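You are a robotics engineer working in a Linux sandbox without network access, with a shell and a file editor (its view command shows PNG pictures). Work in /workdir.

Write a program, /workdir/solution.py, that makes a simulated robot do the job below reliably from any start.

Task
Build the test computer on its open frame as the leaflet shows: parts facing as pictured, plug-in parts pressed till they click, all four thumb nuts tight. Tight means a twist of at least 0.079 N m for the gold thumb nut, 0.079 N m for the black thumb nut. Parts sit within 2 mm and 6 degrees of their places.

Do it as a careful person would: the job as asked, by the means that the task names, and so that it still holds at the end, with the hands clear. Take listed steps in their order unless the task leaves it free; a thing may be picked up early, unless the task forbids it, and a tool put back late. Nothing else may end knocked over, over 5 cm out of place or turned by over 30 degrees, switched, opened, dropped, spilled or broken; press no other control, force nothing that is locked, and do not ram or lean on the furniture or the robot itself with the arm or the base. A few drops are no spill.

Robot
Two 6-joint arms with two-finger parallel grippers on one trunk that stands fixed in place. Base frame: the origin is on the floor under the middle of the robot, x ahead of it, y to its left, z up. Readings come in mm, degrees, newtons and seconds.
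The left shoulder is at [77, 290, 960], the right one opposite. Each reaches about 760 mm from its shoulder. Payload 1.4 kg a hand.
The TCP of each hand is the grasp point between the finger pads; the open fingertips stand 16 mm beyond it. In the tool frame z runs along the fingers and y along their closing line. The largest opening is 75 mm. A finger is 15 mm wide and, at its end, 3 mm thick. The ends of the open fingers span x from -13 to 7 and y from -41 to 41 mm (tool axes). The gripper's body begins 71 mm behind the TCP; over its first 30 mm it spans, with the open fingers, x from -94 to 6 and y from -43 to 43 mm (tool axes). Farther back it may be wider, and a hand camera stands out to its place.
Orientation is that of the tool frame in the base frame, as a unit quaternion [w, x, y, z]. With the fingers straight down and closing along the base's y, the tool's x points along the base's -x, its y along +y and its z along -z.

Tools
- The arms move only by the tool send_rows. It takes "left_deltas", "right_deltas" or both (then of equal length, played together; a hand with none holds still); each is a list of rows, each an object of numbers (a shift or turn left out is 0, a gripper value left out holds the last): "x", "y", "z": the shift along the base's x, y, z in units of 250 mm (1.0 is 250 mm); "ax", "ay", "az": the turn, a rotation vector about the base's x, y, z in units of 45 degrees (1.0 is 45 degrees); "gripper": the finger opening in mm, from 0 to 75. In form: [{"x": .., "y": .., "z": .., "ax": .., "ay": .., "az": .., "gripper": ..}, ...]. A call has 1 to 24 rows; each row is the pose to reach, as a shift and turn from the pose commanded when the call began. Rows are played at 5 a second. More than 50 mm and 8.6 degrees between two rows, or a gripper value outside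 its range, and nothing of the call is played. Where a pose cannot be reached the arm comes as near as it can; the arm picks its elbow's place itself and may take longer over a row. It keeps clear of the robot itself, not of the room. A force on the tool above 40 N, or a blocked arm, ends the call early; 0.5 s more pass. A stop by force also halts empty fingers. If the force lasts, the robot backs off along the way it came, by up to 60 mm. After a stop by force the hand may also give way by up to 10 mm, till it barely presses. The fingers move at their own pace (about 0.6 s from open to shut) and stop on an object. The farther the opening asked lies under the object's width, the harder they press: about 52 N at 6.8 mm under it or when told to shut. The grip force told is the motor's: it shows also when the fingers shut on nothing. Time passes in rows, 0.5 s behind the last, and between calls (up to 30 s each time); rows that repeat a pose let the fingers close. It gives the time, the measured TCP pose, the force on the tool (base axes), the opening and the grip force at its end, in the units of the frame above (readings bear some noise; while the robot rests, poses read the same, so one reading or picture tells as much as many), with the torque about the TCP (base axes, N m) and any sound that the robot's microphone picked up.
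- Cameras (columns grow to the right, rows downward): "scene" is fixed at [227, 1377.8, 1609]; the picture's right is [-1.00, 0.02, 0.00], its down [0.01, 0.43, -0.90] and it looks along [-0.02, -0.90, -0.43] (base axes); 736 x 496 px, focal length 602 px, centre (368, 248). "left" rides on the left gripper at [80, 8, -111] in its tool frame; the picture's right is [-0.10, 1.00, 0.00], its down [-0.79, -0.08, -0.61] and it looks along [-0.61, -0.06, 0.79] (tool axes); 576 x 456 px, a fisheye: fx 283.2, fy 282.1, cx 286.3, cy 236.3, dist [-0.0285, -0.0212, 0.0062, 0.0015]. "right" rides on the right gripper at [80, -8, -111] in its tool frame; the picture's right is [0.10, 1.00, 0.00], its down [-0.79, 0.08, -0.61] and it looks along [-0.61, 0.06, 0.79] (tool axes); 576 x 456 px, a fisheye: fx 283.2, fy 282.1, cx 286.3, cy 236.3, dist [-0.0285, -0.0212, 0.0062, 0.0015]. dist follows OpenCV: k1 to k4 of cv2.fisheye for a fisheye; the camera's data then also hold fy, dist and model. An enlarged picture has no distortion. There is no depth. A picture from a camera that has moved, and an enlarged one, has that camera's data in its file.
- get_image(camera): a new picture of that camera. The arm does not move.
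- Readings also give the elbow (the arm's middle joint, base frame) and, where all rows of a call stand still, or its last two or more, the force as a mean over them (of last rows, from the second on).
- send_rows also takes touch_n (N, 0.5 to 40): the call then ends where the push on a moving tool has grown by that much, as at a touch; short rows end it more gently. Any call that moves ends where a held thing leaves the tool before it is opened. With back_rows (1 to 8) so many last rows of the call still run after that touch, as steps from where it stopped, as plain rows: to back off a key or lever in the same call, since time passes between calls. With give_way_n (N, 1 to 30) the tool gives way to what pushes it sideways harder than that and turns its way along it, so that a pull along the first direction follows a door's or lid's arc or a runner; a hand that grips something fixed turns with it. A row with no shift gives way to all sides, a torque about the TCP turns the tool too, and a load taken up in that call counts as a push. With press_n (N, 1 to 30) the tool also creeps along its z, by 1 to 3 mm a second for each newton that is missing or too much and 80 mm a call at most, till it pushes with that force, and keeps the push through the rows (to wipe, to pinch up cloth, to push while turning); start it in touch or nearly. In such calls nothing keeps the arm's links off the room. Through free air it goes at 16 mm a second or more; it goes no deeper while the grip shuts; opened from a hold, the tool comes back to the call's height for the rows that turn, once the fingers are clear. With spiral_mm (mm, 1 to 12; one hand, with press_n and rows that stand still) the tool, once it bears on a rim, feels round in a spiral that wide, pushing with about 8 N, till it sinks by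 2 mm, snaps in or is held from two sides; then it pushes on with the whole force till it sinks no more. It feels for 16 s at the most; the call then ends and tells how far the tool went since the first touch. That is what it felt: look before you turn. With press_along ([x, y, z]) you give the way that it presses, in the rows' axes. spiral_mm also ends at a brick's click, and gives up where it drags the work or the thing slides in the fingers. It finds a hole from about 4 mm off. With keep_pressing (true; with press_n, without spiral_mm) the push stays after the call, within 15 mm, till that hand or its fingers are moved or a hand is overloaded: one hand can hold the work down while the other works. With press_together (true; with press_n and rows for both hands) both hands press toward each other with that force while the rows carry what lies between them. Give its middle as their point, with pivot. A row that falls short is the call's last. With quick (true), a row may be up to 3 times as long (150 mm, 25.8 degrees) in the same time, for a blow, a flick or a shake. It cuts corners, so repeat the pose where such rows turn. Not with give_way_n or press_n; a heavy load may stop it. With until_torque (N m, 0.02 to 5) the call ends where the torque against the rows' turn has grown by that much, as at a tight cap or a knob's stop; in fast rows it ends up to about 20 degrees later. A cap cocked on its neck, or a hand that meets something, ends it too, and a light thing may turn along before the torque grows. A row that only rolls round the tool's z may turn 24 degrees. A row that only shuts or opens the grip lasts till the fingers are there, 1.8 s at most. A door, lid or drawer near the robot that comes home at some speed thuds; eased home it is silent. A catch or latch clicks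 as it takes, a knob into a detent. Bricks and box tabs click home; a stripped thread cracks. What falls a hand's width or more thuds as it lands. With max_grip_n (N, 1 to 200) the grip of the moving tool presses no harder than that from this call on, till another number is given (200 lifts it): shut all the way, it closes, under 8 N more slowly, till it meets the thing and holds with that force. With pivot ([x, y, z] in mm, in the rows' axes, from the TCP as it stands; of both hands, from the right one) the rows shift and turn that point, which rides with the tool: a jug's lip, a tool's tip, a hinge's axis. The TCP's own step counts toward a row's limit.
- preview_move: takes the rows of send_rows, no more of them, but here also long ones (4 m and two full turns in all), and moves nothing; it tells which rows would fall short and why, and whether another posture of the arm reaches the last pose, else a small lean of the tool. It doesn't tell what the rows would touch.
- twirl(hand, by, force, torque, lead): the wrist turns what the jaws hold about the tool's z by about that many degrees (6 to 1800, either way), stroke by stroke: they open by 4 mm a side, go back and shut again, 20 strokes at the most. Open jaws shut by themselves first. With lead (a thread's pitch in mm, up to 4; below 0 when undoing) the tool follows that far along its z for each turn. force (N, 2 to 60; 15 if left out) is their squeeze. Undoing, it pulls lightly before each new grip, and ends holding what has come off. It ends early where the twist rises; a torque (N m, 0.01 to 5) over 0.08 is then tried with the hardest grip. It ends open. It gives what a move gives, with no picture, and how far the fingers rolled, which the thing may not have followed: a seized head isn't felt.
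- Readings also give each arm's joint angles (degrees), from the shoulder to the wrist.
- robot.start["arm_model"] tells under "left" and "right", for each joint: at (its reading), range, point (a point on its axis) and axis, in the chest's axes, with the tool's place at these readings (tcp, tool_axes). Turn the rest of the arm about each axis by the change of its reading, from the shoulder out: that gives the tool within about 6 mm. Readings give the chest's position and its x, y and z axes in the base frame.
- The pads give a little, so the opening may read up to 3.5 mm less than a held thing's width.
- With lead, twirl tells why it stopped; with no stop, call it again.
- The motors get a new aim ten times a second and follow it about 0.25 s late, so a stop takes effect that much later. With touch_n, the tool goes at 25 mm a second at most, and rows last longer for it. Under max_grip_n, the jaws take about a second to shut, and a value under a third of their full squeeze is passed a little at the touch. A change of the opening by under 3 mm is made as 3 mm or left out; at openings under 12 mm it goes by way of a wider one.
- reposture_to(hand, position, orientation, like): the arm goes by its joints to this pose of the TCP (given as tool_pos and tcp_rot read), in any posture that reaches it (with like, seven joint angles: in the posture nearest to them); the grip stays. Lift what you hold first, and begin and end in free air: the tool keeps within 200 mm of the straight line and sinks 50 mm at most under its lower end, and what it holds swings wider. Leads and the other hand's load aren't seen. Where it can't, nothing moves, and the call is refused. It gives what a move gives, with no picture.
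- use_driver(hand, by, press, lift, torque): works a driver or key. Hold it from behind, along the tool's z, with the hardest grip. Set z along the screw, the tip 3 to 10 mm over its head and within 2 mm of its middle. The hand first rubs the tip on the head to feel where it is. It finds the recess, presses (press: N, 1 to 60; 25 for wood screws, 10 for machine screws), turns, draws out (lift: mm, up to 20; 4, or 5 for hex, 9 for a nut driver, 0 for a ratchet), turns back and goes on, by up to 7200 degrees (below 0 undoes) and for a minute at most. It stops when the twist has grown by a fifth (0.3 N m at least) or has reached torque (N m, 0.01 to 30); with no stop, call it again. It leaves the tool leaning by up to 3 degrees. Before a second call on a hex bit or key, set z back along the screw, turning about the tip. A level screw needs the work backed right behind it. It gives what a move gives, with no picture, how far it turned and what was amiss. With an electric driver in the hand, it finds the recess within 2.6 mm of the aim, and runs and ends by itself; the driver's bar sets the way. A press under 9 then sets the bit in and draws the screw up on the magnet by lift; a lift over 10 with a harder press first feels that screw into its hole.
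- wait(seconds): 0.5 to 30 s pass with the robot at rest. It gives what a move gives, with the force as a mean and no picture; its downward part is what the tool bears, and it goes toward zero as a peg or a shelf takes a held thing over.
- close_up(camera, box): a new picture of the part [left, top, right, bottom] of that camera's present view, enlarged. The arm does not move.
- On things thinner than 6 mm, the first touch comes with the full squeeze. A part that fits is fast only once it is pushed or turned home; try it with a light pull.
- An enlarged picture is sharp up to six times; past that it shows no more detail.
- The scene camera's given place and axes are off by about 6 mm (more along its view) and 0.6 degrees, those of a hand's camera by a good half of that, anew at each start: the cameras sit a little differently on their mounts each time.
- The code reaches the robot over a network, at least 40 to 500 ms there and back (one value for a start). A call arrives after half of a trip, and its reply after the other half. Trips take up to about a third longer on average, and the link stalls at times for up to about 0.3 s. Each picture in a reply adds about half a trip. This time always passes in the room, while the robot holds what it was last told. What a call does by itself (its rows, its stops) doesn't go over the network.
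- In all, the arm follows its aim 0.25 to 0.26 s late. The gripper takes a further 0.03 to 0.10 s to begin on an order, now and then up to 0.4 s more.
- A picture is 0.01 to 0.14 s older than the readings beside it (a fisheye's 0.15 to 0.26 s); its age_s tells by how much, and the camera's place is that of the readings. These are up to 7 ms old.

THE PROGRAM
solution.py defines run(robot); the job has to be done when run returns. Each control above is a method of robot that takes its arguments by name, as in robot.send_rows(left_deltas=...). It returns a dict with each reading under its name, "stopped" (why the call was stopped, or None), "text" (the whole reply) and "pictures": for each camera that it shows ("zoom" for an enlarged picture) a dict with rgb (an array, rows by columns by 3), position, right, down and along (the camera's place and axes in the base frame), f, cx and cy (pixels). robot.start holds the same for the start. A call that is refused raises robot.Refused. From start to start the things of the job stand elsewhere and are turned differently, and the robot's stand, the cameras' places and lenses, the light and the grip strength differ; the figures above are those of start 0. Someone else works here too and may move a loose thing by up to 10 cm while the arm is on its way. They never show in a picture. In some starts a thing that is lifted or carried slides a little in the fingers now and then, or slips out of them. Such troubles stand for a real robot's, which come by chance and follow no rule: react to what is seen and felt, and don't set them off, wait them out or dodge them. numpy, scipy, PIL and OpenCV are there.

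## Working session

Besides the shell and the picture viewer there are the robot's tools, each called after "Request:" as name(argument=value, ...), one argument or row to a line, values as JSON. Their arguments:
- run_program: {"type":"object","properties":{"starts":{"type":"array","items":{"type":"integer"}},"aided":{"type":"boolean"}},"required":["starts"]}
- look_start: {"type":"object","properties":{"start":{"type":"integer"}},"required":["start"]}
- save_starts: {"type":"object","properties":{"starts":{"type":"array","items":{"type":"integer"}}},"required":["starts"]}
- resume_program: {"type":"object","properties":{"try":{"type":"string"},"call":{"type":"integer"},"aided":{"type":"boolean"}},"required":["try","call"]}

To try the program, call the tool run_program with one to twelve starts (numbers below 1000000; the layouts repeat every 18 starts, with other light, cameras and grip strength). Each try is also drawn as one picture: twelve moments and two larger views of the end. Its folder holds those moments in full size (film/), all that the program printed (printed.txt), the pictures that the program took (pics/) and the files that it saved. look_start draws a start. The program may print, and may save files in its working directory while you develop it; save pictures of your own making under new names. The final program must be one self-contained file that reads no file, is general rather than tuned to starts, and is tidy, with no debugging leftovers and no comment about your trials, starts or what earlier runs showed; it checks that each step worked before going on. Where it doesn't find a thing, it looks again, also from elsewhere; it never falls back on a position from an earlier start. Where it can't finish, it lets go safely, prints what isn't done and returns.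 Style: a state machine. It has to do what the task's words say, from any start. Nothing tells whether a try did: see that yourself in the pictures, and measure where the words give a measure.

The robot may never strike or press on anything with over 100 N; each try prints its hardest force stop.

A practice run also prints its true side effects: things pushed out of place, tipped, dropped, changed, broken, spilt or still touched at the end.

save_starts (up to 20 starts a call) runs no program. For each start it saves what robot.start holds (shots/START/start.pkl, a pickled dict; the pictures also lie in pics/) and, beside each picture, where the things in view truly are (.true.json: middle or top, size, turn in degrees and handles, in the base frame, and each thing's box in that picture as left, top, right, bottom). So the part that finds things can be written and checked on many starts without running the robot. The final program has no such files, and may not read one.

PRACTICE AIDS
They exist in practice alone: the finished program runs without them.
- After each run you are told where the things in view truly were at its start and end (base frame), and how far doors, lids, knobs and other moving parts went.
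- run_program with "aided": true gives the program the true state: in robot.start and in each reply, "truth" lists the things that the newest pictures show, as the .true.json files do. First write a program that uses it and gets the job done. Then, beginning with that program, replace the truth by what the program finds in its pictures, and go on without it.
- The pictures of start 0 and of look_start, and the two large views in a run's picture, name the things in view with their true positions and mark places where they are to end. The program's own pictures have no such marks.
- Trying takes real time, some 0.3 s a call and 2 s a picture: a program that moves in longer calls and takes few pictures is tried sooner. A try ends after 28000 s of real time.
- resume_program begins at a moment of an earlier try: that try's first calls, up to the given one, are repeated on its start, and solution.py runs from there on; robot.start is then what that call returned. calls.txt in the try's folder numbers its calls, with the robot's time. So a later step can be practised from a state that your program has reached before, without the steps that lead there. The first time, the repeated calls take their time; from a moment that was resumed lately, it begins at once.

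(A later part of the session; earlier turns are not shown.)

```bash
cd /workdir && cat src/c_vision.py
```

```text
# -------------------------------------------------------------------- shapes

class Solid:
    """A convex body between two polygons with parallel sides."""

    def __init__(self, under, over, colour, frame=None, sharp=True):
        frame = np.eye(4) if frame is None else frame
        under, over = apply(frame, under), apply(frame, over)
        count = len(under)
        index = np.arange(count)
        ahead = np.roll(index, -1)
        self.corners = np.vstack([under, over])
        around = under[ahead] - under + over[ahead] - over
        ends = [np.cross(ring[1] - ring[0], ring[2] - ring[1]) for ring in (under, over)]
        normals = unit(np.vstack([np.cross(around, over - under), *ends]))
        bases = np.vstack([under, under[0], over[0]])
        self.normals = normals * np.sign(((bases - self.corners.mean(0)) * normals).sum(1))[:, None]
        self.offsets = (self.normals * bases).sum(1)
        self.edges = np.concatenate([np.stack(pair, 1) for pair in
                                     ((under, under[ahead]), (over, over[ahead]), (under, over))])
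        self.faces = np.vstack([np.c_[index, np.full(count, count)], np.c_[index, np.full(count, count + 1)],
                                np.c_[index, np.roll(index, 1)]])
        self.soft = np.r_[np.zeros(2 * count, bool), np.full(count, count > 8)]
        self.colour = np.full(3, np.nan) if colour is None else np.array(colour, float)
        self.sharp = sharp


def level(outline, z):
    return np.c_[np.asarray(outline, float), np.full(len(outline), z)]


def oblong(xs, ys, z):
    return level([(xs[0], ys[0]), (xs[1], ys[0]), (xs[1], ys[1]), (xs[0], ys[1])], z)


def prism(outline, zs, colour, frame=None, sharp=True):
    return Solid(level(outline, zs[0]), level(outline, zs[1]), colour, frame, sharp)


def box(xs, ys, zs, colour, frame=None, sharp=True):
    return Solid(oblong(xs, ys, zs[0]), oblong(xs, ys, zs[1]), colour, frame, sharp)


def span(middle, width):
    return middle - width / 2, middle + width / 2


def rod(x, y, diameters, zs, colour, frame=None, sides=16, start=0.0, sharp=True):
    angles = np.radians(start) + np.arange(sides) * 2 * np.pi / sides
    circle = np.c_[np.cos(angles), np.sin(angles)] / 2
    under, over = (level((x, y) + circle * d, z) for d, z in zip(np.broadcast_to(diameters, 2), zs))
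    return Solid(under, over, colour, frame, sharp)


def wall(xs, ys, zs, colour, inward, bevel=(0.0, 0.0)):
    """A wall whose top is bevelled on the side that inward (x, y) points to. bevel: width and depth."""
    limits = np.array([xs, ys], float)
    axis = int(inward[1] != 0)
    far = int(inward[axis] > 0)
    outer, inner = limits[axis, 1 - far], limits[axis, far]
    section = [(outer, zs[0]), (inner, zs[0]), (inner, zs[1] - bevel[1]),
               (inner - inward[axis] * bevel[0], zs[1]), (outer, zs[1])]
    if not bevel[0]:
        return box(xs, ys, zs, colour)
    order = [0, 2, 1] if axis == 0 else [2, 0, 1]
    return Solid(*(level(section, end)[:, order] for end in limits[1 - axis]), colour)


def well(x, y, size, zs, thickness, colour, bevel=(0.0, 0.0)):
    """Four walls round a middle. size: their outer measures."""
    xs, ys = span(x, size[0]), span(y, size[1])
    wx, wy = np.broadcast_to(thickness, 2)
    return [wall((xs[0], xs[0] + wx), ys, zs, colour, (1, 0), bevel),
            wall((xs[1] - wx, xs[1]), ys, zs, colour, (-1, 0), bevel),
            wall(xs, (ys[0], ys[0] + wy), zs, colour, (0, 1), bevel),
            wall(xs, (ys[1] - wy, ys[1]), zs, colour, (0, -1), bevel)]


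class Shape:
    """A thing made of convex solids."""

    def __init__(self, solids):
        self.solids = solids
        counts = np.array([len(s.offsets) for s in solids])
        self.first = np.r_[0, np.cumsum(counts)[:-1]]
        self.normals = np.vstack([s.normals for s in solids])
        self.offsets = np.concatenate([s.offsets for s in solids])
        self.colours = np.repeat([s.colour for s in solids], counts, axis=0)
        drawn = [(s, k) for s, k in zip(solids, self.first) if s.sharp] or [(solids[0], 0)]
        self.edges = np.concatenate([s.edges for s, _ in drawn])
        self.faces = np.vstack([s.faces + k for s, k in drawn])
        self.soft = np.concatenate([s.soft for s, _ in drawn])
        self.corners = np.vstack([s.corners for s in solids])
        self.low, self.high = self.corners.min(0), self.corners.max(0)
        self.middle, self.radius = (self.low + self.high) / 2, norm(self.high - self.low) / 2
        self.centres = np.array([s.corners.mean(0) for s in solids])
        self.radii = np.array([np.linalg.norm(s.corners - s.corners.mean(0), axis=1).max() for s in solids])

    def cast(self, origin, rays):
        """Distance along each ray to the shape, and the face that it meets."""
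        depth, face = np.full(len(rays), np.inf), np.zeros(len(rays), int)
        toward = self.centres - origin
        near = (toward ** 2).sum(1) - (rays @ toward.T) ** 2 <= self.radii ** 2
        for k in np.flatnonzero(near.any(0)):
            solid, chosen = self.solids[k], np.flatnonzero(near[:, k])
            slope = rays[chosen] @ solid.normals.T
            slope[slope == 0] = 1e-12
            reach = (solid.offsets - solid.normals @ origin) / slope
            entering = np.where(slope < 0, reach, -np.inf)
            enter, leave = entering.max(1), np.where(slope > 0, reach, np.inf).min(1)
            hit = (enter < leave) & (enter > 0) & (enter < depth[chosen])
            depth[chosen[hit]] = enter[hit]
            face[chosen[hit]] = self.first[k] + entering[hit].argmax(1)
        return depth, face

    def distance(self, points):
        """Distance of points from the shape, a little short near corners and negative inside."""
        heights = points @ self.normals.T - self.offsets
        return np.maximum.reduceat(heights, self.first, axis=1).min(1)


def joined(things):
    """One shape out of several (shape, pose) pairs."""
    return Shape([Solid(*np.split(solid.corners, 2), solid.colour, frame, solid.sharp)
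                  for shape, frame in things for solid in shape.solids])


def cast(things, origin, rays):
    """Depth, colour, normal and index of what each ray meets among (shape, pose) pairs."""
    depth, which = np.full(len(rays), np.inf), np.full(len(rays), -1)
    colour, normal = np.full((len(rays), 3), np.nan), np.zeros((len(rays), 3))
    for k, (shape, frame) in enumerate(things):
        toward = apply(frame, shape.middle) - origin
        chosen = np.flatnonzero(toward @ toward - (rays @ toward) ** 2 <= shape.radius ** 2)
        if len(chosen):
            reach, face = shape.cast(apply(inverse(frame), origin), rays[chosen] @ frame[:3, :3])
            hit = reach < depth[chosen]
            chosen, face = chosen[hit], face[hit]
            depth[chosen], which[chosen] = reach[hit], k
            colour[chosen], normal[chosen] = shape.colours[face], shape.normals[face] @ frame[:3, :3].T
    return depth, colour, normal, which


# ------------------------------------------------------------------ pictures

def sample(image, pixels):
    """Bilinear samples of an image at pixel positions of any leading shape."""
    flat = np.asarray(pixels, np.float32).reshape(-1, 2)
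    count = len(flat)
    flat = np.vstack([flat, np.zeros((-count % 512, 2), np.float32)]).reshape(-1, 512, 2)
    values = cv2.remap(image, flat, None, cv2.INTER_LINEAR, borderMode=cv2.BORDER_REPLICATE)
    return values.reshape(-1, *image.shape[2:])[:count].reshape(*np.shape(pixels)[:-1], *image.shape[2:])


def tones(rgb):
    """Brightness and two colour axes that do not change with exposure."""
    logs = np.log(np.maximum(rgb, 0) + 12.0)
    red, green, blue = logs[..., 0], logs[..., 1], logs[..., 2]
    return np.stack([(red + green + blue) / 3, red - blue, green - (red + blue) / 2], -1)


def likeness(seen, expected):
    """How well seen colours agree with expected ones, from 0 to 1; one half where none is expected."""
    want = tones(np.nan_to_num(expected, nan=100.0))
    miss = tones(seen) - want
    slack = 0.13 + 0.3 * np.hypot(want[..., 1], want[..., 2])
    dimming = np.where(miss[..., 0] < 0, 0.62, 0.48)
    value = np.exp(-0.5 * ((miss[..., 0] / dimming) ** 2 + (miss[..., 1] ** 2 + miss[..., 2] ** 2) / slack ** 2))
    return np.where(np.isnan(expected[..., 0]), 0.5, value)


class View:
    """A picture, its lens and the camera's pose."""

    def __init__(self, picture, eye=None, gain=(1.0, 1.0, 1.0)):
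        self.rgb = picture["rgb"].astype(np.float32) * np.float32(gain)
        self.size = np.array(self.rgb.shape[1::-1])
        self.focal = np.array([picture["f"], picture.get("fy", picture["f"])], float)
        self.centre = np.array([picture["cx"], picture["cy"]], float) - 0.5
        self.dist = np.array(picture["dist"], float) if "dist" in picture else None
        axes = np.array([picture["right"], picture["down"], picture["along"]], float).T
        self.read = pose(picture["position"], Rotation.from_matrix(axes).as_matrix())
        self.eye = self.read if eye is None else eye
        self.blurs = {}

    def bent(self, angle):
        square = angle * angle
        k = self.dist
        return angle * (1 + square * (k[0] + square * (k[1] + square * (k[2] + square * k[3]))))

    def project(self, points):
        local = (points - self.eye[:3, 3]) @ self.eye[:3, :3]
        if self.dist is None:
            return local[..., :2] / np.maximum(local[..., 2:], 1.0) * self.focal + self.centre
        off = np.hypot(local[..., :1], local[..., 1:2]) + 1e-9
        return local[..., :2] / off * self.bent(np.arctan2(off, local[..., 2:])) * self.focal + self.centre

    def rays(self, pixels):
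        flat = (np.asarray(pixels, float) - self.centre) / self.focal
        if self.dist is None:
            return unit(np.concatenate([flat, np.ones_like(flat[..., :1])], -1)) @ self.eye[:3, :3].T
        off = np.linalg.norm(flat, axis=-1, keepdims=True) + 1e-9
        angle = off.copy()
        for _ in range(6):
            angle = np.minimum(angle + off - self.bent(angle), 1.5)
        return np.concatenate([flat / off * np.sin(angle), np.cos(angle)], -1) @ self.eye[:3, :3].T

    def on_level(self, pixels, height):
        rays = self.rays(pixels)
        return self.eye[:3, 3] + rays * (height - self.eye[2, 3]) / np.minimum(rays[..., 2:], -1e-3)

    def shows(self, pixels, border=3.0):
        inside = ((pixels > border) & (pixels < self.size - 1 - border)).all(-1)
        if self.dist is not None:
            inside &= np.linalg.norm(pixels - self.centre, axis=-1) < 0.97 * self.focal[0] - border
        return inside

    def grain(self, point):
        """Millimetres to a pixel at a point."""
        across = unit(np.cross(point - self.eye[:3, 3], self.eye[:3, 1]))
        return 1.0 / max(norm(self.project(point + across) - self.project(point)), 1e-3)

    def blurred(self, sigma):
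        sigma = max(0.7, round(sigma * 2) / 2)
        if sigma not in self.blurs:
            self.blurs[sigma] = cv2.GaussianBlur(self.rgb, (0, 0), sigma)
        return self.blurs[sigma]


# -------------------------------------------------------------- model fitting

def shaded(colour, normal):
    return colour * np.maximum(0.62 + 0.38 * normal[:, 2:], 0.45)


def points_along(ends, step):
    """Evenly spaced points on a set of edges, with the index of the edge for each."""
    lengths = np.linalg.norm(ends[:, 1] - ends[:, 0], axis=1)
    totals = np.cumsum(lengths)
    marks = np.arange(step / 2, lengths.sum(), step)
    edge = np.minimum(np.searchsorted(totals, marks), len(totals) - 1)
    share = 1 - (totals[edge] - marks) / lengths[edge]
    return ends[edge, 0] + (ends[edge, 1] - ends[edge, 0]) * share[:, None], edge


class Outline:
    """Points on those edges of a shape that a view should show, with the colours on either side."""

    def __init__(self, view, shape, frame, others=(), most=500):
        origin = view.eye[:3, 3]
        facing = shape.normals @ apply(inverse(frame), origin) > shape.offsets
        front = facing[shape.faces]
        ends = shape.edges[np.where(shape.soft, front[:, 0] != front[:, 1], front.any(1))]
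        step = np.linalg.norm(ends[:, 1] - ends[:, 0], axis=1).sum() / 1500 + 0.01
        points = apply(frame, points_along(ends, step)[0])
        points = points[view.shows(view.project(points))]
        self.grain = view.grain(np.median(points, axis=0)) if len(points) else 1e3
        local, edge = points_along(ends, max(3.0 * self.grain, step * len(points) / (3 * most)))
        keep = view.shows(view.project(apply(frame, local)))
        edge, local = edge[keep], local[keep]
        along = unit(ends[edge, 1] - ends[edge, 0])
        points = apply(frame, local)
        reach = np.linalg.norm(points - origin, axis=1)
        across = np.cross(unit(points - origin), along @ frame[:3, :3].T)
        usable = np.linalg.norm(across, axis=1) > 0.2
        across = unit(across)
        sides = np.vstack([points + across * k for k in (-0.03, 0.03, -1.5 * self.grain, 1.5 * self.grain)])
        depth, colour, normal, which = (a.reshape(4, len(points), *a.shape[1:]) for a in
                                        cast([(shape, frame), *others], origin, unit(sides - origin)))
        usable &= (np.abs(depth[:2].min(0) - reach) < 0.6) & (which[:2] == 0).any(0)
        usable &= ~((which[2:] != 0) & (depth[2:] < reach - 3)).any(0)
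        usable &= ~(np.isnan(colour[2:, :, 0]) & (which[2:] == 0)).any(0)
        same = (colour[2] == colour[3]).all(1)
        usable &= ~((colour[0] == colour[1]).all(1) & ((normal[0] * normal[1]).sum(1) > 0.85))
        usable &= ~(same & ((normal[2] * normal[3]).sum(1) > 0.85))
        self.points, self.along, self.across = local[usable], along[usable], across[usable] @ frame[:3, :3]
        self.before, self.after = shaded(colour[2], normal[2])[usable], shaded(colour[3], normal[3])[usable]
        change = np.nan_to_num(self.after - self.before)
        self.signed = (np.linalg.norm(change, axis=1) > 45) & ~same[usable]
        self.toward = unit(change)
        self.weight = np.where(self.signed, 1.0, np.where(same[usable], 0.35, 0.7))
        self.view, self.frame = view, frame

    def in_picture(self):
        """Pixel, direction along the edge and direction across it for each point."""
        points, axes = apply(self.frame, self.points), self.frame[:3, :3]
        pixels = self.view.project(points)
        along = unit(self.view.project(points + 0.1 * self.along @ axes.T) - pixels)
        across = along[:, ::-1] * (1, -1)
        side = self.view.project(points + 0.1 * self.across @ axes.T) - pixels
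        return pixels, along, across * np.sign((across * side).sum(1))[:, None]

    def slopes(self, middle):
        """Pixels that each point moves across its edge for a twist about a middle."""
        points = apply(self.frame, self.points)
        pixels, _, across = self.in_picture()
        slope = np.stack([((self.view.project(points + 0.1 * e) - pixels) * across).sum(1) * 10 for e in np.eye(3)], 1)
        return np.hstack([slope, np.radians(np.cross(points - middle, slope))])

    def strength(self, before, after):
        """How much colours on the two sides of each point look like its edge, from 0 to 1."""
        change = after - before
        size = np.linalg.norm(change, axis=-1)
        size = np.where(self.signed, np.maximum((change * self.toward).sum(-1), 0), size)
        return size / (size + 8.0 + 0.1 * (before + after).mean(-1))

    def profiles(self, offsets, sigma):
        """Edge evidence at the given pixel offsets across each point's edge."""
        pixels, along, across = self.in_picture()
        image = self.view.blurred(sigma)
        pitch = offsets[1] - offsets[0]
        near, far = max(1, round(sigma / pitch)), max(2, round(2.2 * sigma / pitch))
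        stretch = offsets[0] + pitch * np.arange(-far, len(offsets) + far)
        spots = pixels + stretch[:, None, None] * across
        line = sum(sample(image, spots + k * sigma * along) for k in (-1.5, 0, 1.5)) / 3
        count = len(offsets)
        score = self.strength(line[far - near:far - near + count], line[far + near:far + near + count])
        score = score ** 2 * (0.3 + 0.7 * np.sqrt(likeness(line[:count], self.before) *
                                                 likeness(line[2 * far:], self.after)))
        return (score * self.view.shows(spots[far:far + count])).T

    def rate(self, frames, blur):
        """Edge evidence for poses near the outline's own. blur: in millimetres."""
        if len(self.points) < 4:
            return np.zeros(len(frames))
        sigma = min(max(0.8, blur / self.grain), 10.0)
        image = self.view.blurred(sigma)
        across = self.in_picture()[2] * 1.3 * sigma
        pixels = self.view.project(placed(frames, self.points))
        before, after = sample(image, pixels - across), sample(image, pixels + across)
        value = self.strength(before, after) * (0.15 + 0.85 * np.sqrt(
            likeness(before, self.before) * likeness(after, self.after)))
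        return value * self.view.shows(pixels) @ self.weight / (self.weight.sum() + 3)


class Pattern:
    """Points on a shape and round it, with the colours that a view should show there."""

    def __init__(self, view, shape, frame, others=(), across=18):
        origin = view.eye[:3, 3]
        pixels = view.project(apply(frame, np.vstack([shape.corners, shape.edges.mean(1)])))
        margin = 0.1 * np.ptp(pixels, axis=0).max() + 1
        low, high = np.maximum(pixels.min(0) - margin, 0), np.minimum(pixels.max(0) + margin, view.size)
        step = math.sqrt(np.prod(np.maximum(high - low, 1))) / across
        grid = np.stack(np.meshgrid(*(np.arange(a, max(b, a + 1), step) for a, b in zip(low, high))), -1)
        rays = view.rays(grid.reshape(-1, 2))
        depth, colour, normal, which = cast([(shape, frame), *others], origin, rays)
        own = which == 0
        near = cv2.dilate(own.reshape(grid.shape[:2]).astype(np.uint8), np.ones((5, 5))).ravel() > 0
        distance = norm(apply(frame, shape.middle) - origin)
        keep = near & ~np.isnan(colour[:, 0]) & view.shows(grid.reshape(-1, 2))
        keep &= own | (depth > distance - shape.radius)
        depth = np.where(own, depth, np.minimum(depth, distance + shape.radius))
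        self.points = apply(inverse(frame), origin + rays[keep] * depth[keep, None])
        self.colours, self.own = shaded(colour, normal)[keep], own[keep]
        _, kind, counts = np.unique(np.c_[colour, own][keep], axis=0, return_inverse=True, return_counts=True)
        self.weight = 1 / np.sqrt(counts[kind.ravel()] + 6.0)
        self.view = view

    def rate(self, frames):
        """Agreement of the colours for poses near the pattern's own, from 0 to 1."""
        if self.own.sum() < 4:
            return np.zeros(len(frames))
        pixels = self.view.project(placed(frames, self.points))
        value = likeness(sample(self.view.blurred(0.7), pixels), self.colours)
        value = np.where(self.view.shows(pixels), value, 0.3)
        inner, outer = self.weight * self.own, self.weight * ~self.own
        return value @ inner / inner.sum() * np.sqrt((value @ outer + 0.3) / (outer.sum() + 0.4))


def peaks(scores, offsets):
    """Keeps only the local maxima of each profile, at their exact offsets."""
    left, centre, right = scores[:, :-2], scores[:, 1:-1], scores[:, 2:]
    top = (centre > left) & (centre >= right)
    exact = 0.5 * (left - right) / np.minimum(left - 2 * centre + right, -1e-9)
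    return centre * top, offsets[1:-1] + np.clip(exact, -0.5, 0.5) * (offsets[1] - offsets[0])


class Match:
    """The pose of a shape in some views, found from a guess and its covariance (twists about the shape's middle)."""

    def __init__(self, views, shape, guess, covariance, others=(), most=400):
        self.views, self.shape, self.guess, self.others, self.most = views, shape, guess, others, most
        self.middle = apply(guess, shape.middle)
        self.prior = self.covariance = covariance
        self.twist, self.support, self.count = np.zeros(6), 0.0, 0

    @property
    def frame(self):
        return twisted(self.guess, self.middle, self.twist)

    @property
    def surprise(self):
        return math.sqrt(self.twist @ np.linalg.solve(self.prior, self.twist))

    def outlines(self, most):
        found = [Outline(view, self.shape, self.frame, self.others, most) for view in self.views]
        return [outline for outline in found if len(outline.points) >= 4]

    def colouring(self):
        """How well the colours agree at the fitted pose."""
        patterns = [Pattern(view, self.shape, self.frame, self.others) for view in self.views]
        seen = [pattern.own.sum() * 1.0 for pattern in patterns]
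        return sum(p.rate(self.frame[None])[0] * n for p, n in zip(patterns, seen)) / (sum(seen) + 1)

    def solve(self):
        """Searches as widely as the covariance asks for, then draws the shape onto the edges."""
        outlines = self.outlines(120)
        if not outlines:
            return self
        slopes = np.vstack([outline.slopes(self.middle) * outline.grain for outline in outlines])
        doubt = math.sqrt(np.mean((slopes @ self.prior * slopes).sum(1)))
        if doubt < 0.8:
            return self.refine(3.0 * doubt)
        trials = []
        for twist in self.search(outlines, slopes, doubt):
            trial = copy.copy(self)
            trial.twist = twist
            trials.append(trial.refine(max(1.8, 0.15 * doubt)))
        return max(trials, key=lambda trial: trial.support - 0.004 * trial.surprise ** 2)

    def search(self, outlines, slopes, doubt):
        """Promising twists, by drawing ever closer samples round the best ones."""
        random = np.random.default_rng(0)
        root = np.linalg.cholesky(self.prior)
        sizes, ways = np.linalg.eigh(root.T @ slopes.T @ slopes @ root / len(slopes))
        root, sizes = root @ ways, np.sqrt(np.maximum(sizes, 1e-6))
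        across = int(np.clip(self.shape.radius / 8, 18, 50))
        patterns = [Pattern(outline.view, self.shape, self.guess, self.others, across) for outline in outlines]
        best, width = np.zeros((1, 6)), 1.3 * doubt
        finest = max(0.5, min(outline.grain for outline in outlines))
        while True:
            steps = random.normal(size=(400, 6)) * np.minimum(width / sizes, 1.3 / len(best) ** 0.3)
            draws = np.vstack([best, best[random.integers(len(best), size=400)] + steps * random.uniform(0.3, 1, (400, 1))])
            frames = twisted(self.guess, self.middle, draws @ root.T)
            scores = sum(outline.rate(frames, 0.2 * width) for outline in outlines)
            scores += sum(pattern.rate(frames) for pattern in patterns) * min(width / finest / 3, 2.0)
            scores = scores / len(outlines) - 0.002 * (draws ** 2).sum(1)
            order = np.argsort(-scores)
            best = draws[spaced(draws * sizes, order, 0.35 * width, 8)]
            width *= 0.8 if doubt > 8 else 0.55
            if width < finest:
                close = order[scores[order] > 0.88 * scores.max()]
                return draws[spaced(draws * sizes, close if len(close) else order, 2 * finest, 2)] @ root.T

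    def refine(self, reach):
        """Draws the shape onto the edges that lie within a reach in millimetres."""
        prior = np.linalg.inv(self.prior)
        while True:
            outlines = self.outlines(self.most)
            if not outlines:
                self.support, self.count, self.covariance = 0.0, 0, self.prior
                return self
            lines = []
            for outline in outlines:
                wide = max(reach / outline.grain, 3.0)
                offsets = np.linspace(-wide - 1, wide + 1, int(min(4 * wide, 40)) // 2 * 2 + 5)
                scores = outline.profiles(offsets, max(0.8, min(wide / 6, 0.5 / outline.grain)))
                lines.append((outline.slopes(self.middle + self.twist[:3]), *peaks(scores, offsets), outline.weight, wide))
            step = np.zeros(6)
            for narrow in (0.6, 0.6, 0.45, 0.45, 0.3, 0.3, 0.25):
                information, pull, found, total = prior.copy(), -prior @ self.twist, 0.0, 0.0
                for rows, scores, places, weight, wide in lines:
                    width = max(narrow * wide, 0.9)
                    chance = scores * np.exp(-0.5 * ((places - (rows @ step)[:, None]) / width) ** 2)
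                    mass = chance.sum(1)
                    target = (chance * places).sum(1) / (mass + 1e-12)
                    trust = weight * mass / (mass + 0.05)
                    scale = min(1.0, 40.0 / weight.sum()) * trust / (0.7 * width) ** 2
                    information += (rows.T * scale) @ rows
                    pull += rows.T @ (scale * target)
                    found, total = found + trust.sum(), total + weight.sum()
                step = np.linalg.solve(information, pull)
            self.twist = self.twist + step
            self.support, self.count, self.covariance = found / total, int(total), np.linalg.inv(information)
            finest = 3.0 * min(outline.grain for outline in outlines)
            if reach <= finest:
                return self
            reach = max(reach / 2.2, 0.9 * finest)
```

```bash
cd /workdir && cat src/d_models.py src/d_parts.py
```

```text
# -------------------------------------------------------------------- models
# A part's axes are those of the finished computer: x away from the viewer of the leaflet, y to the left, z up.

FINGER = (74, 77, 76)
TIP = 16.0
FINGER_LEVELS = ((TIP, -5.9, 0.1, 2.8), (-11.3, -29.7, 0.9, 7.6), (-52.0, -65.4, 3.5, 24.5))


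def hand_body():
    """Gripper body, wrist and camera in the tool frame."""
    return [box((-94, 7), (-43, 43), (-86, -62), None, sharp=False),
            rod(-44, 0, 60, (-200, -86), None, sides=8, sharp=False),
            box((-20, 75), (-12, 12), (-150, -125), None, sharp=False),
            box((-18, 18), (-20, 20), (-25, -1), None, pose((80, 0, -111), ry(-37)), sharp=False)]


@functools.lru_cache(maxsize=64)
def hand_shape(opening):
    solids = hand_body()
    for side in (1, -1):
        rings = [oblong((back, 6.6), (side * (opening / 2 + inner), side * (opening / 2 + outer)), z)
                 for z, back, inner, outer in FINGER_LEVELS]
        solids += [Solid(rings[0], rings[1], FINGER), Solid(rings[1], rings[2], FINGER),
                   box((-94, 7), sorted((side * (opening / 2 + 3), side * (opening / 2 + 25))), (-66, -52), None,
                       sharp=False)]
    return Shape(solids)


GREEN, SILVER, WHITE, BLACK = (50, 88, 62), (166, 170, 168), (172, 172, 158), (34, 35, 35)
BLUE, RED, GREY, PITCH = (52, 92, 150), (142, 54, 49), (58, 60, 60), (18, 18, 18)
BRASS, COPPER, SNOW, TRAY = (140, 118, 58), (176, 111, 68), (212, 215, 205), (139, 140, 128)
GOLD = (150, 125, 55)
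BEVEL = (1.2, 1.2)
CPU_AT, STUD_SPREAD, HOLE_SPREAD = (16.0, -12.0), 42.0, 78.0


def threaded_stud(x, y, zs, colour, width, start):
    """A hexagonal spacer with a pointed thread on it. zs: foot, shoulder and tip."""
    return [rod(x, y, width, zs[:2], colour, sides=6, start=start),
            rod(x, y, 4.1, (zs[1], zs[2] - 1.4), SILVER, sides=10),
            rod(x, y, (4.1, 2.0), (zs[2] - 1.4, zs[2]), SILVER, sides=10)]


def board_model():
    """Origin: the middle of the top face."""
    x, y = CPU_AT
    solids = [box((-85, 85), (-85, 85), (-1.6, 0), GREEN), box((61.5, 85.4), (-59.7, 44.2), (0, 28.2), SILVER),
              box(span(x, 41), span(y, 41), (0, 2.9), WHITE), box(span(x, 32.8), span(y, 32.8), (0, 3), (105, 94, 62)),
              prism([(x - 20.6, y + 20.6), (x - 13.4, y + 20.6), (x - 20.6, y + 13.4)], (0, 5.1), (150, 58, 50)),
              *well(-13, 53, (26.5, 26.5), (0, 4.8), 3, BLACK, BEVEL), box(span(-13, 25), span(53, 25), (0, 1), GREY),
              *well(16, 76, (91.8, 8.3), (0, 10.3), 3, BLUE, BEVEL), box(span(16, 90), span(76, 6), (0, 1), BLUE),
              *well(-4, -76, (56.8, 14.8), (0, 10.9), 3.1, WHITE, BEVEL), box(span(-4, 55), span(-76, 12), (0, 1), WHITE)]
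    solids += [box(span(53.1, 7.3), span(-44 + 11 * k, 7.3), (0, 4.2), GREY) for k in range(7)]
    solids += [rod(36 + 9 * k, 55, 6.4, (0, 7.9), SILVER, sides=10) for k in range(3)]
    for slot in (-44, -63):
        solids += well(slot, 0, (8.3, 139.7), (0, 6.9), 3, BLACK, BEVEL)
        solids.append(box(span(slot, 6), span(0, 138), (0, 1), PITCH))
    for side in (1, -1):
        solids += threaded_stud(x, y + side * STUD_SPREAD, (0, 5.9, 19.6), (110, 112, 110), 8.6, 0)
        solids.append(wall(span(x, 46.8), span(y + side * 21.9, 3), (0, 5.5), WHITE, (0, -side), BEVEL))
        for end in (1, -1):
            solids += [wall(span(x + end * 21.9, 3), span(y + side * 17.2, 12.4), (0, 5.5), WHITE, (-end, 0), BEVEL),
                       rod(end * HOLE_SPREAD, side * HOLE_SPREAD, 9.5, (0, 0.05), SILVER),
                       rod(end * HOLE_SPREAD, side * HOLE_SPREAD, 4.6, (0, 0.08), (85, 88, 85))]
    return Shape(solids)


def processor_model():
    def cut(half, corner):
        return [(half, half), (corner - half, half), (-half, half - corner), (-half, -half), (half, -half)]

    stripe = [(-16.6, 5.7), (-5.7, 16.6), (-9.4, 16.6), (-16.6, 9.4)]
    return Shape([prism(cut(20, 7), (0, 1.6), GREEN), prism(cut(18.5, 7.3), (1.6, 4.7), SILVER),
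                  prism(stripe, (4.7, 4.75), (165, 60, 54))])


def contact_frame_model():
    solids = well(0, 0, (54, 54), (0, 7), 8, RED, BEVEL)
    for side in (1, -1):
        solids += [box((-9, 9), span(side * 38.5, 25), (0, 7), RED),
                   rod(0, side * STUD_SPREAD, 4.7, (6.9, 7.03), (50, 22, 20))]
    return Shape(solids)


PLATE_TOP, BOARD_ON_FRAME = 10.6, (0.0, 20.0, 22.2)


def frame_model():
    """Origin: on the bench under the middle of the plate."""
    arc = np.radians(np.linspace(0, 90, 4))
    arc = 8 * np.c_[np.cos(arc), np.sin(arc)]
    outline = np.vstack([arc @ rz(90 * k)[:2, :2].T + np.multiply(corner, (92, 112))
                         for k, corner in enumerate(((1, 1), (-1, 1), (-1, -1), (1, -1)))])
    z = PLATE_TOP
    solids = [prism(outline, (4.6, z), (60, 61, 61)), box((-88, 88), (-108, 108), (0, 4.6), None, sharp=False),
              *well(35, -101, (76.8, 13.9), (z, z + 22), 3, (170, 94, 44), BEVEL),
              box(span(35, 75), span(-101, 12), (z, z + 1), (80, 46, 28)),
              *well(-62, -99, (22.7, 22.7), (z, z + 5.2), 3, WHITE, BEVEL)]
    for x in (-HOLE_SPREAD, HOLE_SPREAD):
        for y in (-HOLE_SPREAD, HOLE_SPREAD):
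            solids += threaded_stud(x, BOARD_ON_FRAME[1] + y, (z, z + 10, z + 19.3), BRASS, 9.8, 30)
    return Shape(solids)


def nut_model(colour):
    return Shape([rod(0, 0, 13.7, (0, 13.7), colour), rod(0, 0, (13.7, 10.2), (13.7, 15), colour)])


def heat_sink_model():
    pins = [box(span(4.5 * i, 2.1), span(4.5 * j, 2.1), (4.8, 17.9), (42, 70, 115))
            for i in range(-2, 3) for j in range(-2, 3)]
    return Shape([box((-10, 10), (-10, 10), (0, 4.8), (26, 44, 76)), *pins])


def button_model():
    foot, body = (-7.2, 7.2), (-8, 8)
    return Shape([Solid(oblong(foot, foot, 0), oblong(body, body, 0.8), BLACK), box(body, body, (0.8, 17.1), BLACK),
                  rod(0, 0, 12.5, (17.1, 21.1), (46, 108, 60))])


def memory_model():
    section = [(-3.5, 8), (3.5, 8), (3.5, 31.9), (2.3, 33.1), (-2.3, 33.1), (-3.5, 31.9)]
    return Shape([Solid(*(level(section, y)[:, [0, 2, 1]] for y in (-64.5, 64.5)), (94, 72, 140)),
                  box((-0.7, 0.7), (-66.5, 66.5), (0, 8), None), box((-3.7, 3.7), (33, 63), (28.2, 33.2), SNOW),
                  box((-3.6, 3.6), (10, 50.2), (12.2, 26.6), SNOW)])


def power_model():
    cans = [rod(-15.1 - 9.4 * k, 1.2, 7.2, (4, 22), SILVER, pose(axes=ry(90)), sides=10) for k in range(3)]
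    return Shape([box((-25, 25), (-4, 4), (0, 11.3), WHITE), box((-23.9, 23.9), (-3.9, -2), (11.3, 37.8), (175, 148, 50)),
                  box((-21.3, 1), (-2, 4.2), (11.4, 36.5), GREY), *cans])


def drive_model():
    return Shape([box((-35, 35), (-3.5, 3.5), (0, 100), (70, 126, 130)),
                  box((-35.3, -20.1), (-3.8, 3.8), (94.3, 100.1), SNOW),
                  box((-28.2, 28.2), (-3.55, 0), (31.5, 79.6), SNOW),
                  box((-28.2, 28.2), (-3.55, 0), (79.6, 92), (225, 125, 45))])


def card_model():
    return Shape([box((-72, 70.2), (-0.8, 0.8), (9.3, 68), (128, 60, 62)), box((-42.5, 42.5), (-0.8, 0.8), (0, 9.3), None),
                  box((-66, 43.5), (0.8, 15.9), (16.2, 66), BLACK), box((70.2, 71.2), (-1.8, 17), (9.6, 77.4), SILVER),
                  box((57, 70.2), (0.8, 12.1), (24, 52.6), (42, 74, 125))])


CRADLE_AT = (-34.0, 0.0, 28.0)


def cooler_model():
    x = CRADLE_AT[0]
    solids = [box((-18.5, 18.5), (-18.5, 18.5), (0, 13), COPPER),
              box((-17.9, 17.9), (-39.9, 39.9), (35.5, 103.8), (140, 142, 143)),
              box((-17.9, 17.9), (-39.9, 39.9), (103.8, 105.8), GREY),
              *well(x, 0, (31.8, 86.6), (26, 46), 3, BLACK, BEVEL), box(span(x, 31.8), (-43.3, 43.3), (26, 28), BLACK)]
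    for side in (1, -1):
        solids += [rod(11 * k, side * 26, 6.6, (105.8, 107.9), COPPER, sides=8, start=22.5) for k in (-1, 0, 1)]
        solids.append(box((-14, 14), sorted((side * 9, side * 29)), (13, 35.5), None, sharp=False))
    return Shape(solids)


def fan_model():
    """Origin: the fan's middle. The grille faces -x."""
    face = pose((-12.5, 0, 0), ry(-90))
    screws = [rod(i * 35.4, j * 35.4, 6, (0, 0.5), SILVER, face, sides=10) for i in (1, -1) for j in (1, -1)]
    return Shape([box((-12.5, 12.5), (-40, 40), (-40, 40), (46, 48, 48)), rod(0, 0, 27.6, (0, 1), SILVER, face), *screws])


def board_tray_model():
    """Origin: on the bench under the middle of the mainboard."""
    return Shape([box((-192.9, 73), (-104, 104), (0, 4), TRAY), box((-65, 65), (-65, 65), (4, 19.5), None, sharp=False),
                  box(span(-150, 22), span(60, 22), (4, 16), TRAY),
                  *(box(span(-150, 24), span(-35 + side * 28.3, 15.5), (4, 16), TRAY) for side in (1, -1))])


HOLDERS = {"near memory": (-115.2, 30, 8.3, 140, 12), "far memory": (-72.3, 30, 8.3, 140, 12),
           "power": (-93.2, -87.2, 57.3, 15, 13.2), "drive": (32, -33, 77, 14.3, 24.4),
           "card": (52, -97.3, 92, 8.3, 12.3), "fan": (-11.2, 60, 32, 87, 15.8), "cooler": (102, 60, 44, 44, 14.7)}


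def rack_model():
    """The tray with the upright holders. Origin: on the bench under its middle."""
    solids = [box((-141, 141), (-119.7, 119.7), (0, 4), TRAY)]
    for x, y, length, width, height in HOLDERS.values():
        solids += well(x, y, (length, width), (4, height), 3, TRAY, BEVEL)
    return Shape(solids)


MAT, BENCH_TOP = (110, 138, 152), 740.0
BENCH_X, BENCH_Y, RACK_AT = (-240.0, 560.0), (-780.0, 175.0), (-51.9, -535.0, 0.0)


def bench_model():
    """The mat with both trays, the leaflet's stand and a keep-out block over other people's things."""
    front, left = BENCH_X[0], BENCH_Y[1]
    leaflet = pose((284, -221, 0), rz(-5))
    stand = Solid(oblong((-122, 95), (-205, 205), 0), oblong((60, 95), (-205, 205), 270), None, leaflet, sharp=False)
    mat = [box((front, 330), (-1000, left), (-30, 0), MAT), box((front, BENCH_X[1]), (-1600, left), (-30, -0.01), MAT, sharp=False),
           box((front, BENCH_X[1]), (-1600, BENCH_Y[0]), (0, 5), None, sharp=False),
           box((front, BENCH_X[1]), (-1600, BENCH_Y[0] - 100), (0, 90), None, sharp=False)]
    return joined([(Shape([*mat, stand]), pose()), (board_tray_model(), pose()), (rack_model(), pose(RACK_AT))])


# --------------------------------------------------------------------- kinds

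class Pinch:
    """Two opposite faces for the fingers: their middle, the direction across them and their measures."""

    def __init__(self, middle, across, width, length, height, bites=(7.0, 13.0, 22.0)):
        self.middle, self.across, self.width = np.array(middle, float), np.array(across, float), width
        self.size, self.bites = np.array([length, height], float), bites


class Kind:
    """A sort of thing: its shape, its telling colour, its weight in newtons and how often it repeats round z."""

    def __init__(self, shape, mark, weight, pinches=(), repeats=1, centre=None):
        self.shape, self.mark, self.weight = shape, np.array(mark, float), weight
        self.pinches, self.repeats = pinches, repeats
        self.centre = shape.middle if centre is None else np.array(centre, float)
        self.rests = self.find_rests()
        marked = [solid for solid in shape.solids if np.abs(solid.colour - self.mark).max() < 25]
        largest = max(marked, key=lambda solid: ConvexHull(solid.corners).area)
        self.mark_at = largest.corners.mean(0) if len(marked) < 4 else shape.middle
        self.patch = min(sum(ConvexHull(solid.corners).area for solid in marked) / 4, 1.5 * shape.radius ** 2)

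    def skin(self):
        """Points on its outside, for checking that it is carried clear."""
        hull = ConvexHull(self.shape.corners)
        sides = self.shape.corners[np.vstack([hull.simplices[:, :2], hull.simplices[:, 1:], hull.simplices[:, ::2]])]
        points = np.vstack([self.shape.corners[hull.vertices], points_along(sides, 6.0)[0]])
        return points[spaced(points, range(len(points)), 9.0, 400)]

    def find_rests(self):
        """The poses in which it lies firmly on a level top, upright ones first."""
        hull = ConvexHull(self.shape.corners)
        rests, seen = [], []
        for plane in sorted(hull.equations, key=lambda plane: plane[2]):
            down = plane[:3]
            key = np.r_[down[2], math.hypot(*down[:2]) * np.exp(1j * self.repeats * math.atan2(down[1], down[0]))]
            if any(np.abs(key - other).max() < 0.1 for other in seen):
                continue
            hinge = np.cross(down, -UP) if abs(down[2]) < 0.9999 else np.array([1.0, 0.0, 0.0])
            rest = pose(axes=turn(unit(hinge) * math.degrees(math.acos(np.clip(-down[2], -1, 1)))))
            centre, corners = apply(rest, self.centre), apply(rest, self.shape.corners)
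            floor = corners[:, 2].min()
            foot = cv2.convexHull(corners[corners[:, 2] < floor + 0.1, :2].astype(np.float32))
            if cv2.pointPolygonTest(foot, tuple(centre[:2]), True) > 0.09 * (centre[2] - floor):
                seen.append(key)
                rests.append(shifted(rest, (-centre[0], -centre[1], -floor)))
        return rests


ALONG_X, ALONG_Y = (1, 0, 0), (0, 1, 0)


def square_pinches(width, zs):
    return [Pinch((0, 0, sum(zs) / 2), across, width, width, zs[1] - zs[0]) for across in (ALONG_X, ALONG_Y)]


def nut_kind(colour):
    pinches = [Pinch((0, 0, 6.9), rz(angle)[:, 0], 13.7, 13.7, 13.7, (7.0, 10.5)) for angle in range(0, 180, 15)]
    return Kind(nut_model(colour), colour, 0.1, pinches, 16)


def catalogue():
    return {
        "frame": Kind(frame_model(), (60, 61, 61), 24.0),
        "mainboard": Kind(board_model(), GREEN, 3.4, [Pinch((-53.5, 0, 3.5), ALONG_X, 27.3, 50, 7, (6.0,))], centre=(15, 0, 5)),
        "gold nut": nut_kind(GOLD),
        "black nut": nut_kind(BLACK),
        "processor": Kind(processor_model(), SILVER, 0.3, [Pinch((0, 0, 2.3), ALONG_X, 40, 26, 4.7, (6.0,))]),
        "contact frame": Kind(contact_frame_model(), RED, 0.3, [Pinch((0, 0, 3.5), ALONG_X, 54, 50, 7, (6.0, 8.0))], 2),
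        "heat sink": Kind(heat_sink_model(), (34, 57, 96), 0.1, square_pinches(20, (0, 17.9)), 4, (0, 0, 7)),
        "power module": Kind(power_model(), (175, 148, 50), 0.3, [Pinch((-8, 0.2, 24), ALONG_Y, 8.1, 30, 25)]),
        "memory": Kind(memory_model(), (94, 72, 140), 0.3, [Pinch((0, 0, 20), ALONG_X, 7, 129, 24)]),
        "cooler": Kind(cooler_model(), COPPER, 2.5, [Pinch((0, 0, 70.6), ALONG_X, 35.8, 79.8, 70.3),
                                                     Pinch((0, 0, 6.5), ALONG_Y, 37, 37, 13)], centre=(-3, 0, 52)),
        "fan": Kind(fan_model(), (46, 48, 48), 0.8, [Pinch((0, 0, 0), ALONG_X, 25, 80, 80)]),
        "button": Kind(button_model(), BLACK, 0.1, square_pinches(16, (0.8, 17.1)), 4),
        "drive": Kind(drive_model(), (70, 126, 130), 0.6, [Pinch((0, 0, 50), ALONG_Y, 7, 70, 100)]),
        "card": Kind(card_model(), (128, 60, 62), 1.5, [Pinch((-11, 7.5, 41), ALONG_Y, 16.7, 109, 50)]),
    }
```

```bash
cd /workdir && cat src/e_world.py src/f_arm.py
```

```text
# ------------------------------------------------------- what is known, and how well

class Belief:
    """A Kalman filter over the arms' calibration and the poses of all things."""

    def __init__(self):
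        self.covariance = np.zeros((0, 0))
        self.members = []

    def enrol(self, member, covariance):
        size = len(self.covariance)
        member.slot = slice(size, size + len(covariance))
        self.covariance = np.pad(self.covariance, (0, len(covariance)))
        self.members.append(member)
        self.reset(member, covariance)

    def reset(self, member, covariance):
        self.covariance[member.slot] = self.covariance[:, member.slot] = 0.0
        self.covariance[member.slot, member.slot] = covariance

    def loosen(self, member, covariance):
        self.covariance[member.slot, member.slot] += covariance

    def rows(self, member, block):
        result = np.zeros((len(block), len(self.covariance)))
        result[:, member.slot] = block
        return result

    def doubt(self, rows):
        return rows @ self.covariance @ rows.T

    def learn(self, rows, prior, value, posterior):
        """Takes in what has been learnt of a quantity: its prior covariance, its value and its new covariance."""
        gain = np.linalg.solve(prior, rows @ self.covariance).T
        change = gain @ value
        for member in self.members:
            member.correct(change[member.slot])
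        self.covariance -= gain @ (prior - posterior) @ gain.T
        self.covariance = (self.covariance + self.covariance.T) / 2

    def tie(self, rows, covariance):
        """Takes in that a quantity is as expected, to within a covariance."""
        prior = self.doubt(rows) + covariance
        self.learn(rows, prior, np.zeros(len(rows)), np.zeros_like(prior))


class Posture:
    """Joint readings and the direction in which each joint moved last."""

    def __init__(self, q, trend):
        self.q, self.trend = np.array(q, float), np.array(trend, float)


class Calibration:
    """Where a hand and its camera truly are for given joint readings."""

    STAND, JOINTS, DRIFT, MOUNT = slice(0, 6), slice(6, 36), slice(30, 36), slice(36, 42)
    WANDER = np.array([0.07, 0.1, 0.12, 0.25, 0.2, 0.2])
    SPREAD = np.concatenate([(1.0, 1.0, 2.0, 0.15, 0.15, 0.15), (0.5, 0.8, 1.5, 3.0, 1.8, 2.0),
                             (0.2, 0.4, 0.3, 0.6, 1.2, 0.3), (0.01, 0.6, 1.0, 3.0, 5.0, 12.0),
                             (0.08, 0.05, 0.03, 0.05, 0.06, 0.05), WANDER, (3.0, 3.0, 3.5, 0.35, 0.35, 0.5)])
    USUAL = np.array([0.0, 30.0, 80.0, 50.0, 90.0, 0.0])

    def __init__(self, chain, mount, belief):
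        self.chain, self.mount, self.belief = chain, mount, belief
        self.values = np.zeros(len(self.SPREAD))
        belief.enrol(self, np.diag(self.SPREAD ** 2))

    def correct(self, change):
        self.values = self.values + change

    def terms(self, posture):
        """Each joint's error is made of an offset, a scale error, sag, backlash and a slow drift."""
        points, hinges, tool = self.chain.links(posture.q)
        weight = (np.cross(UP, apply(tool, (-35.0, 0.0, -95.0)) - points) * hinges).sum(1) / 300
        return np.hstack([np.eye(6), np.diag((posture.q - self.USUAL) / 50), np.diag(weight),
                          np.diag(posture.trend), np.eye(6)])

    def stand(self):
        return twisted(np.eye(4), self.chain.base, self.values[self.STAND])

    def errors(self, posture):
        return self.terms(posture) @ self.values[self.JOINTS]

    def tool(self, posture):
        return self.stand() @ self.chain.tool(posture.q + self.errors(posture))

    def eye(self, posture):
        return self.tool(posture) @ twisted(self.mount, self.mount[:3, 3], self.values[self.MOUNT])

    def tool_rows(self, posture, point):
        """How the hand's twist about a point depends on the filter's state."""
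        points, hinges, _ = self.chain.links(posture.q + self.errors(posture))
        points, hinges = apply(self.stand(), points), hinges @ self.stand()[:3, :3].T
        block = np.zeros((6, len(self.values)))
        block[:, self.STAND] = lever(pose(points[0]), point)
        block[:, self.JOINTS] = np.vstack([np.radians(np.cross(hinges, point - points)).T, hinges.T]) @ self.terms(posture)
        return self.belief.rows(self, block)

    def eye_rows(self, posture, point):
        rows = self.tool_rows(posture, point)
        rows[:, self.slot][:, self.MOUNT] = lever(pose(self.eye(posture)[:3, 3], self.tool(posture)[:3, :3]), point)
        return rows

    def wander(self, distance):
        """Lets the drift forget itself over a distance (degrees) that the joints have moved."""
        keep = math.exp(-distance / 60.0)
        index = np.arange(self.slot.start, self.slot.stop)[self.DRIFT]
        covariance = self.belief.covariance
        covariance[index] *= keep
        covariance[:, index] *= keep
        covariance[index, index] += (1 - keep ** 2) * self.WANDER ** 2
        self.values[self.DRIFT] *= keep

    def exact(self, tool, trend=np.zeros(6)):
        """Joint readings at which the hand truly has a pose."""
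        true = q = self.chain.joints(inverse(self.stand()) @ tool)
        for _ in range(3):
            q = true - self.errors(Posture(q, trend))
        return q

    def leeway(self, tools):
        """Degrees of room that the joints have at many true poses."""
        true = self.chain.joints(inverse(self.stand()) @ tools)
        offsets, scales = self.values[self.JOINTS].reshape(5, 6)[:2]
        return np.minimum(leeway(true - offsets - scales * (true - self.USUAL) / 50), 2.0 * (true[..., 2] - 14.5))


class Thing:
    """A thing on the bench or in a hand. Its pose is kept in the world, or in the tool frame while it is held."""

    def __init__(self, name, kind, belief):
        self.name, self.kind, self.shape, self.belief = name, kind, kind.shape, belief
        self.local, self.hand, self.width, self.seen = None, None, 0.0, False
        belief.enrol(self, np.zeros((6, 6)))

    @property
    def pose(self):
        return self.local if self.hand is None else self.hand.tool @ self.local

    @property
    def middle(self):
        return apply(self.pose, self.shape.middle)

    def put(self, local, covariance, hand=None):
        self.local, self.hand = local, hand
        self.belief.reset(self, covariance)

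    def correct(self, change):
        if self.local is not None:
            self.local = twisted(self.local, apply(self.local, self.shape.middle), change)

    def rows(self, point):
        """How the thing's twist about a point depends on the filter's state."""
        if self.hand is None:
            return self.belief.rows(self, lever(pose(self.middle), point))
        own = self.belief.rows(self, lever(pose(self.middle, self.hand.tool[:3, :3]), point))
        return own + self.hand.calibration.tool_rows(self.hand.posture, point)


# ---------------------------------------------------------------------- arms

class Trouble(Exception):
    """A step did not go as it should."""


class Arm:
    """One arm. Poses given to it are true ones: it allows for calibration, friction, load and soft joints."""

    STIFFNESS = np.array([80.0, 80.0, 80.0, 10.0, 10.0, 10.0]) * 1000 * np.pi / 180
    LAG = np.array([0.25, 0.75, 0.6, 0.55, 0.45, 0.33])
    RUN_UP = np.array([0.35, 0.8, 0.8, 0.8, 0.7, 0.7])

    def __init__(self, robot, side, belief):
        self.robot, self.side, self.chain = robot, side, Chain(side)
        self.posture = Posture(np.zeros(6), np.zeros(6))
        self.note(robot.start)
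        self.aim = self.posture.q.copy()
        self.lens = View(robot.start["pictures"][side])
        self.calibration = Calibration(self.chain, inverse(self.chain.tool(self.aim)) @ self.lens.read, belief)
        self.leads = np.array([-self.LAG, self.LAG])
        self.resting = self.chain.joints(pose((350, 430 * self.chain.mirror, 1000), hand_axes(10 * self.chain.mirror, 8)))
        self.goal, self.load, self.gain, self.oriented = self.aim.copy(), None, np.ones(3), False

    @property
    def tool(self):
        return self.calibration.tool(self.posture)

    @property
    def eye(self):
        return self.calibration.eye(self.posture)

    def note(self, reply):
        w, x, y, z = reply[self.side + "_tcp_rot"]
        self.posture.q = self.chain.joints(pose(reply[self.side + "_tool_pos"], Rotation.from_quat((x, y, z, w)).as_matrix()))
        self.opening, self.force = reply[self.side + "_gripper_width"], np.array(reply[self.side + "_ft_force"])
        self.reply, self.heard = reply, " ".join(line for line in reply["text"].splitlines() if line.startswith("heard"))

    def picture(self, box=None):
        if box is None:
            picture = self.robot.get_image(camera=self.side)["pictures"][self.side]
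        else:
            picture = self.robot.close_up(camera=self.side, box=[float(edge) for edge in box])["pictures"]["zoom"]
        view = View(picture, gain=self.gain)
        self.posture.q = self.chain.joints(view.read @ inverse(self.calibration.mount))
        self.calibration.wander(1.0)
        view.eye = self.eye
        return view

    def yielding(self, q, force, point):
        """Degrees that the joints give way to a force at a point in the tool frame."""
        points, hinges, tool = self.chain.links(q)
        return (np.cross(apply(tool, point) - points, force) * hinges).sum(1) / self.STIFFNESS

    def command(self, q, way):
        """The joint command under which the arm stops at q when it comes from a given side."""
        aim = q + self.leads.mean(0) + way * (self.leads[1] - self.leads[0]) / 2
        if self.load is not None:
            aim = aim + self.yielding(q, UP * self.load.kind.weight, apply(self.load.local, self.load.kind.centre))
        return aim

    def play(self, aims, **options):
        """Sends joint commands as rows."""
        aims = list(aims)
        while aims:
            part, aims, start = aims[:24], aims[24:], self.chain.tool(self.aim)
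            steps = [np.r_[(tool[:3, 3] - start[:3, 3]) / 250, turn_of(tool[:3, :3] @ start[:3, :3].T) / 45]
                     for tool in map(self.chain.tool, part)]
            rows = [dict(zip(("x", "y", "z", "ax", "ay", "az"), map(float, step))) for step in steps]
            self.note(self.robot.send_rows(**{self.side + "_deltas": rows}, **options))
            self.calibration.wander(np.abs(part[-1] - self.aim).max())
            for aim in part:
                self.posture.trend = np.clip(self.posture.trend + (aim - self.aim) / self.LAG, -1, 1)
                self.aim = aim
            if self.reply["stopped"]:
                reason = self.reply["stopped"]
                self.relax()
                raise Trouble(f"the {self.side} arm was stopped: {reason}")

    def relax(self):
        """Makes the present pose the commanded one."""
        self.aim, self.goal = self.posture.q.copy(), self.posture.q.copy()
        tool = self.chain.tool(self.aim)
        x, y, z, w = Rotation.from_matrix(tool[:3, :3]).as_quat()
        self.note(self.robot.reposture_to(hand=self.side, position=tool[:3, 3].tolist(), orientation=[w, x, y, z]))

    def timed(self, aims, speed):
        """Rows along a string of commands that start and end gently. speed: millimetres a row at the most."""
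        aims = np.array([self.aim, *aims])
        shares = np.linspace(0, 1, 9)[1:, None]
        fine = np.vstack([aims[:1], *(a + shares * (b - a) for a, b in zip(aims, aims[1:]))])
        tools = [self.chain.tool(q) for q in fine]
        steps = [gap(a, b) for a, b in zip(tools, tools[1:])]
        clock = np.cumsum([0.0] + [max(far / speed, wide / min(7.5, speed / 3)) + 1e-9 for far, wide in steps])
        count = math.ceil(clock[-1]) + 2
        pace = np.minimum(np.minimum(np.arange(1, count + 1), np.arange(count, 0, -1)), 3.0)
        pace = np.full(count, 1.0) if count < 5 else pace
        while clock[-1] * pace.max() / pace.sum() > 1.0:
            pace = np.insert(pace, len(pace) // 2, pace.max())
        moments = np.cumsum(pace) / pace.sum() * clock[-1]
        rows = np.stack([np.interp(moments, clock, joint) for joint in fine.T], 1)
        return [*rows, rows[-1]]

    def commands(self, path):
        """Commands for a string of joint positions, each leading in the direction in which the joint moves."""
        aims, way, last = [], self.posture.trend, self.goal
        for q in path:
            way = np.clip(way + (q - last) / 0.1, -1, 1)
            aims.append(self.command(q, way))
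            last = q
        return aims

    def follow(self, path, speed=40.0):
        self.play(self.timed(self.commands(path), speed))
        self.goal = path[-1]

    def line(self, start, end):
        """Joint positions along the straight way between two poses."""
        count = math.ceil(max(gap(start, end)) / 8) + 1
        path = [self.calibration.exact(blend(start, end, share)) for share in np.linspace(0, 1, count + 1)[1:]]
        return [within_range(q) for q in path]

    def slide(self, tool, speed=12.0):
        self.follow(self.line(self.tool, tool), speed)

    def approach(self, tool, back):
        """Comes to a pose from a little way back, with every joint running up from a known side."""
        start = within_range(self.calibration.exact(shifted(tool, back)))
        step = self.calibration.exact(tool) - start
        way = np.where(np.abs(step) > 0.15, np.sign(step), (1, 1, 1, 1, 1, self.chain.mirror))
        q = self.calibration.exact(tool, way)
        behind = q - way * np.maximum(np.abs(step), self.RUN_UP)
        first, second, last = self.command(behind, -way), self.command(behind, way), self.command(q, way)
        count = max(4, math.ceil(norm(back) / 6))
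        rows = self.timed([first], 15.0) + [second + (last - second) * share for share in np.linspace(0, 1, count + 1)]
        self.play([*rows, last])
        self.goal, side = q, (way > 0).astype(int)
        miss = np.clip(q - self.posture.q, -1.0, 1.0)
        self.leads[side, np.arange(6)] += 0.65 * miss
        self.leads[1 - side, np.arange(6)] += 0.3 * miss

    def grip(self, opening):
        self.note(self.robot.send_rows(**{self.side + "_deltas": [{"gripper": float(np.clip(opening, 0, 75))}] * 3}))


def within_range(q):
    return np.clip(q, np.maximum(JOINT_LOW, (-180, -180, 18, -180, -180, -180)), JOINT_HIGH)
```

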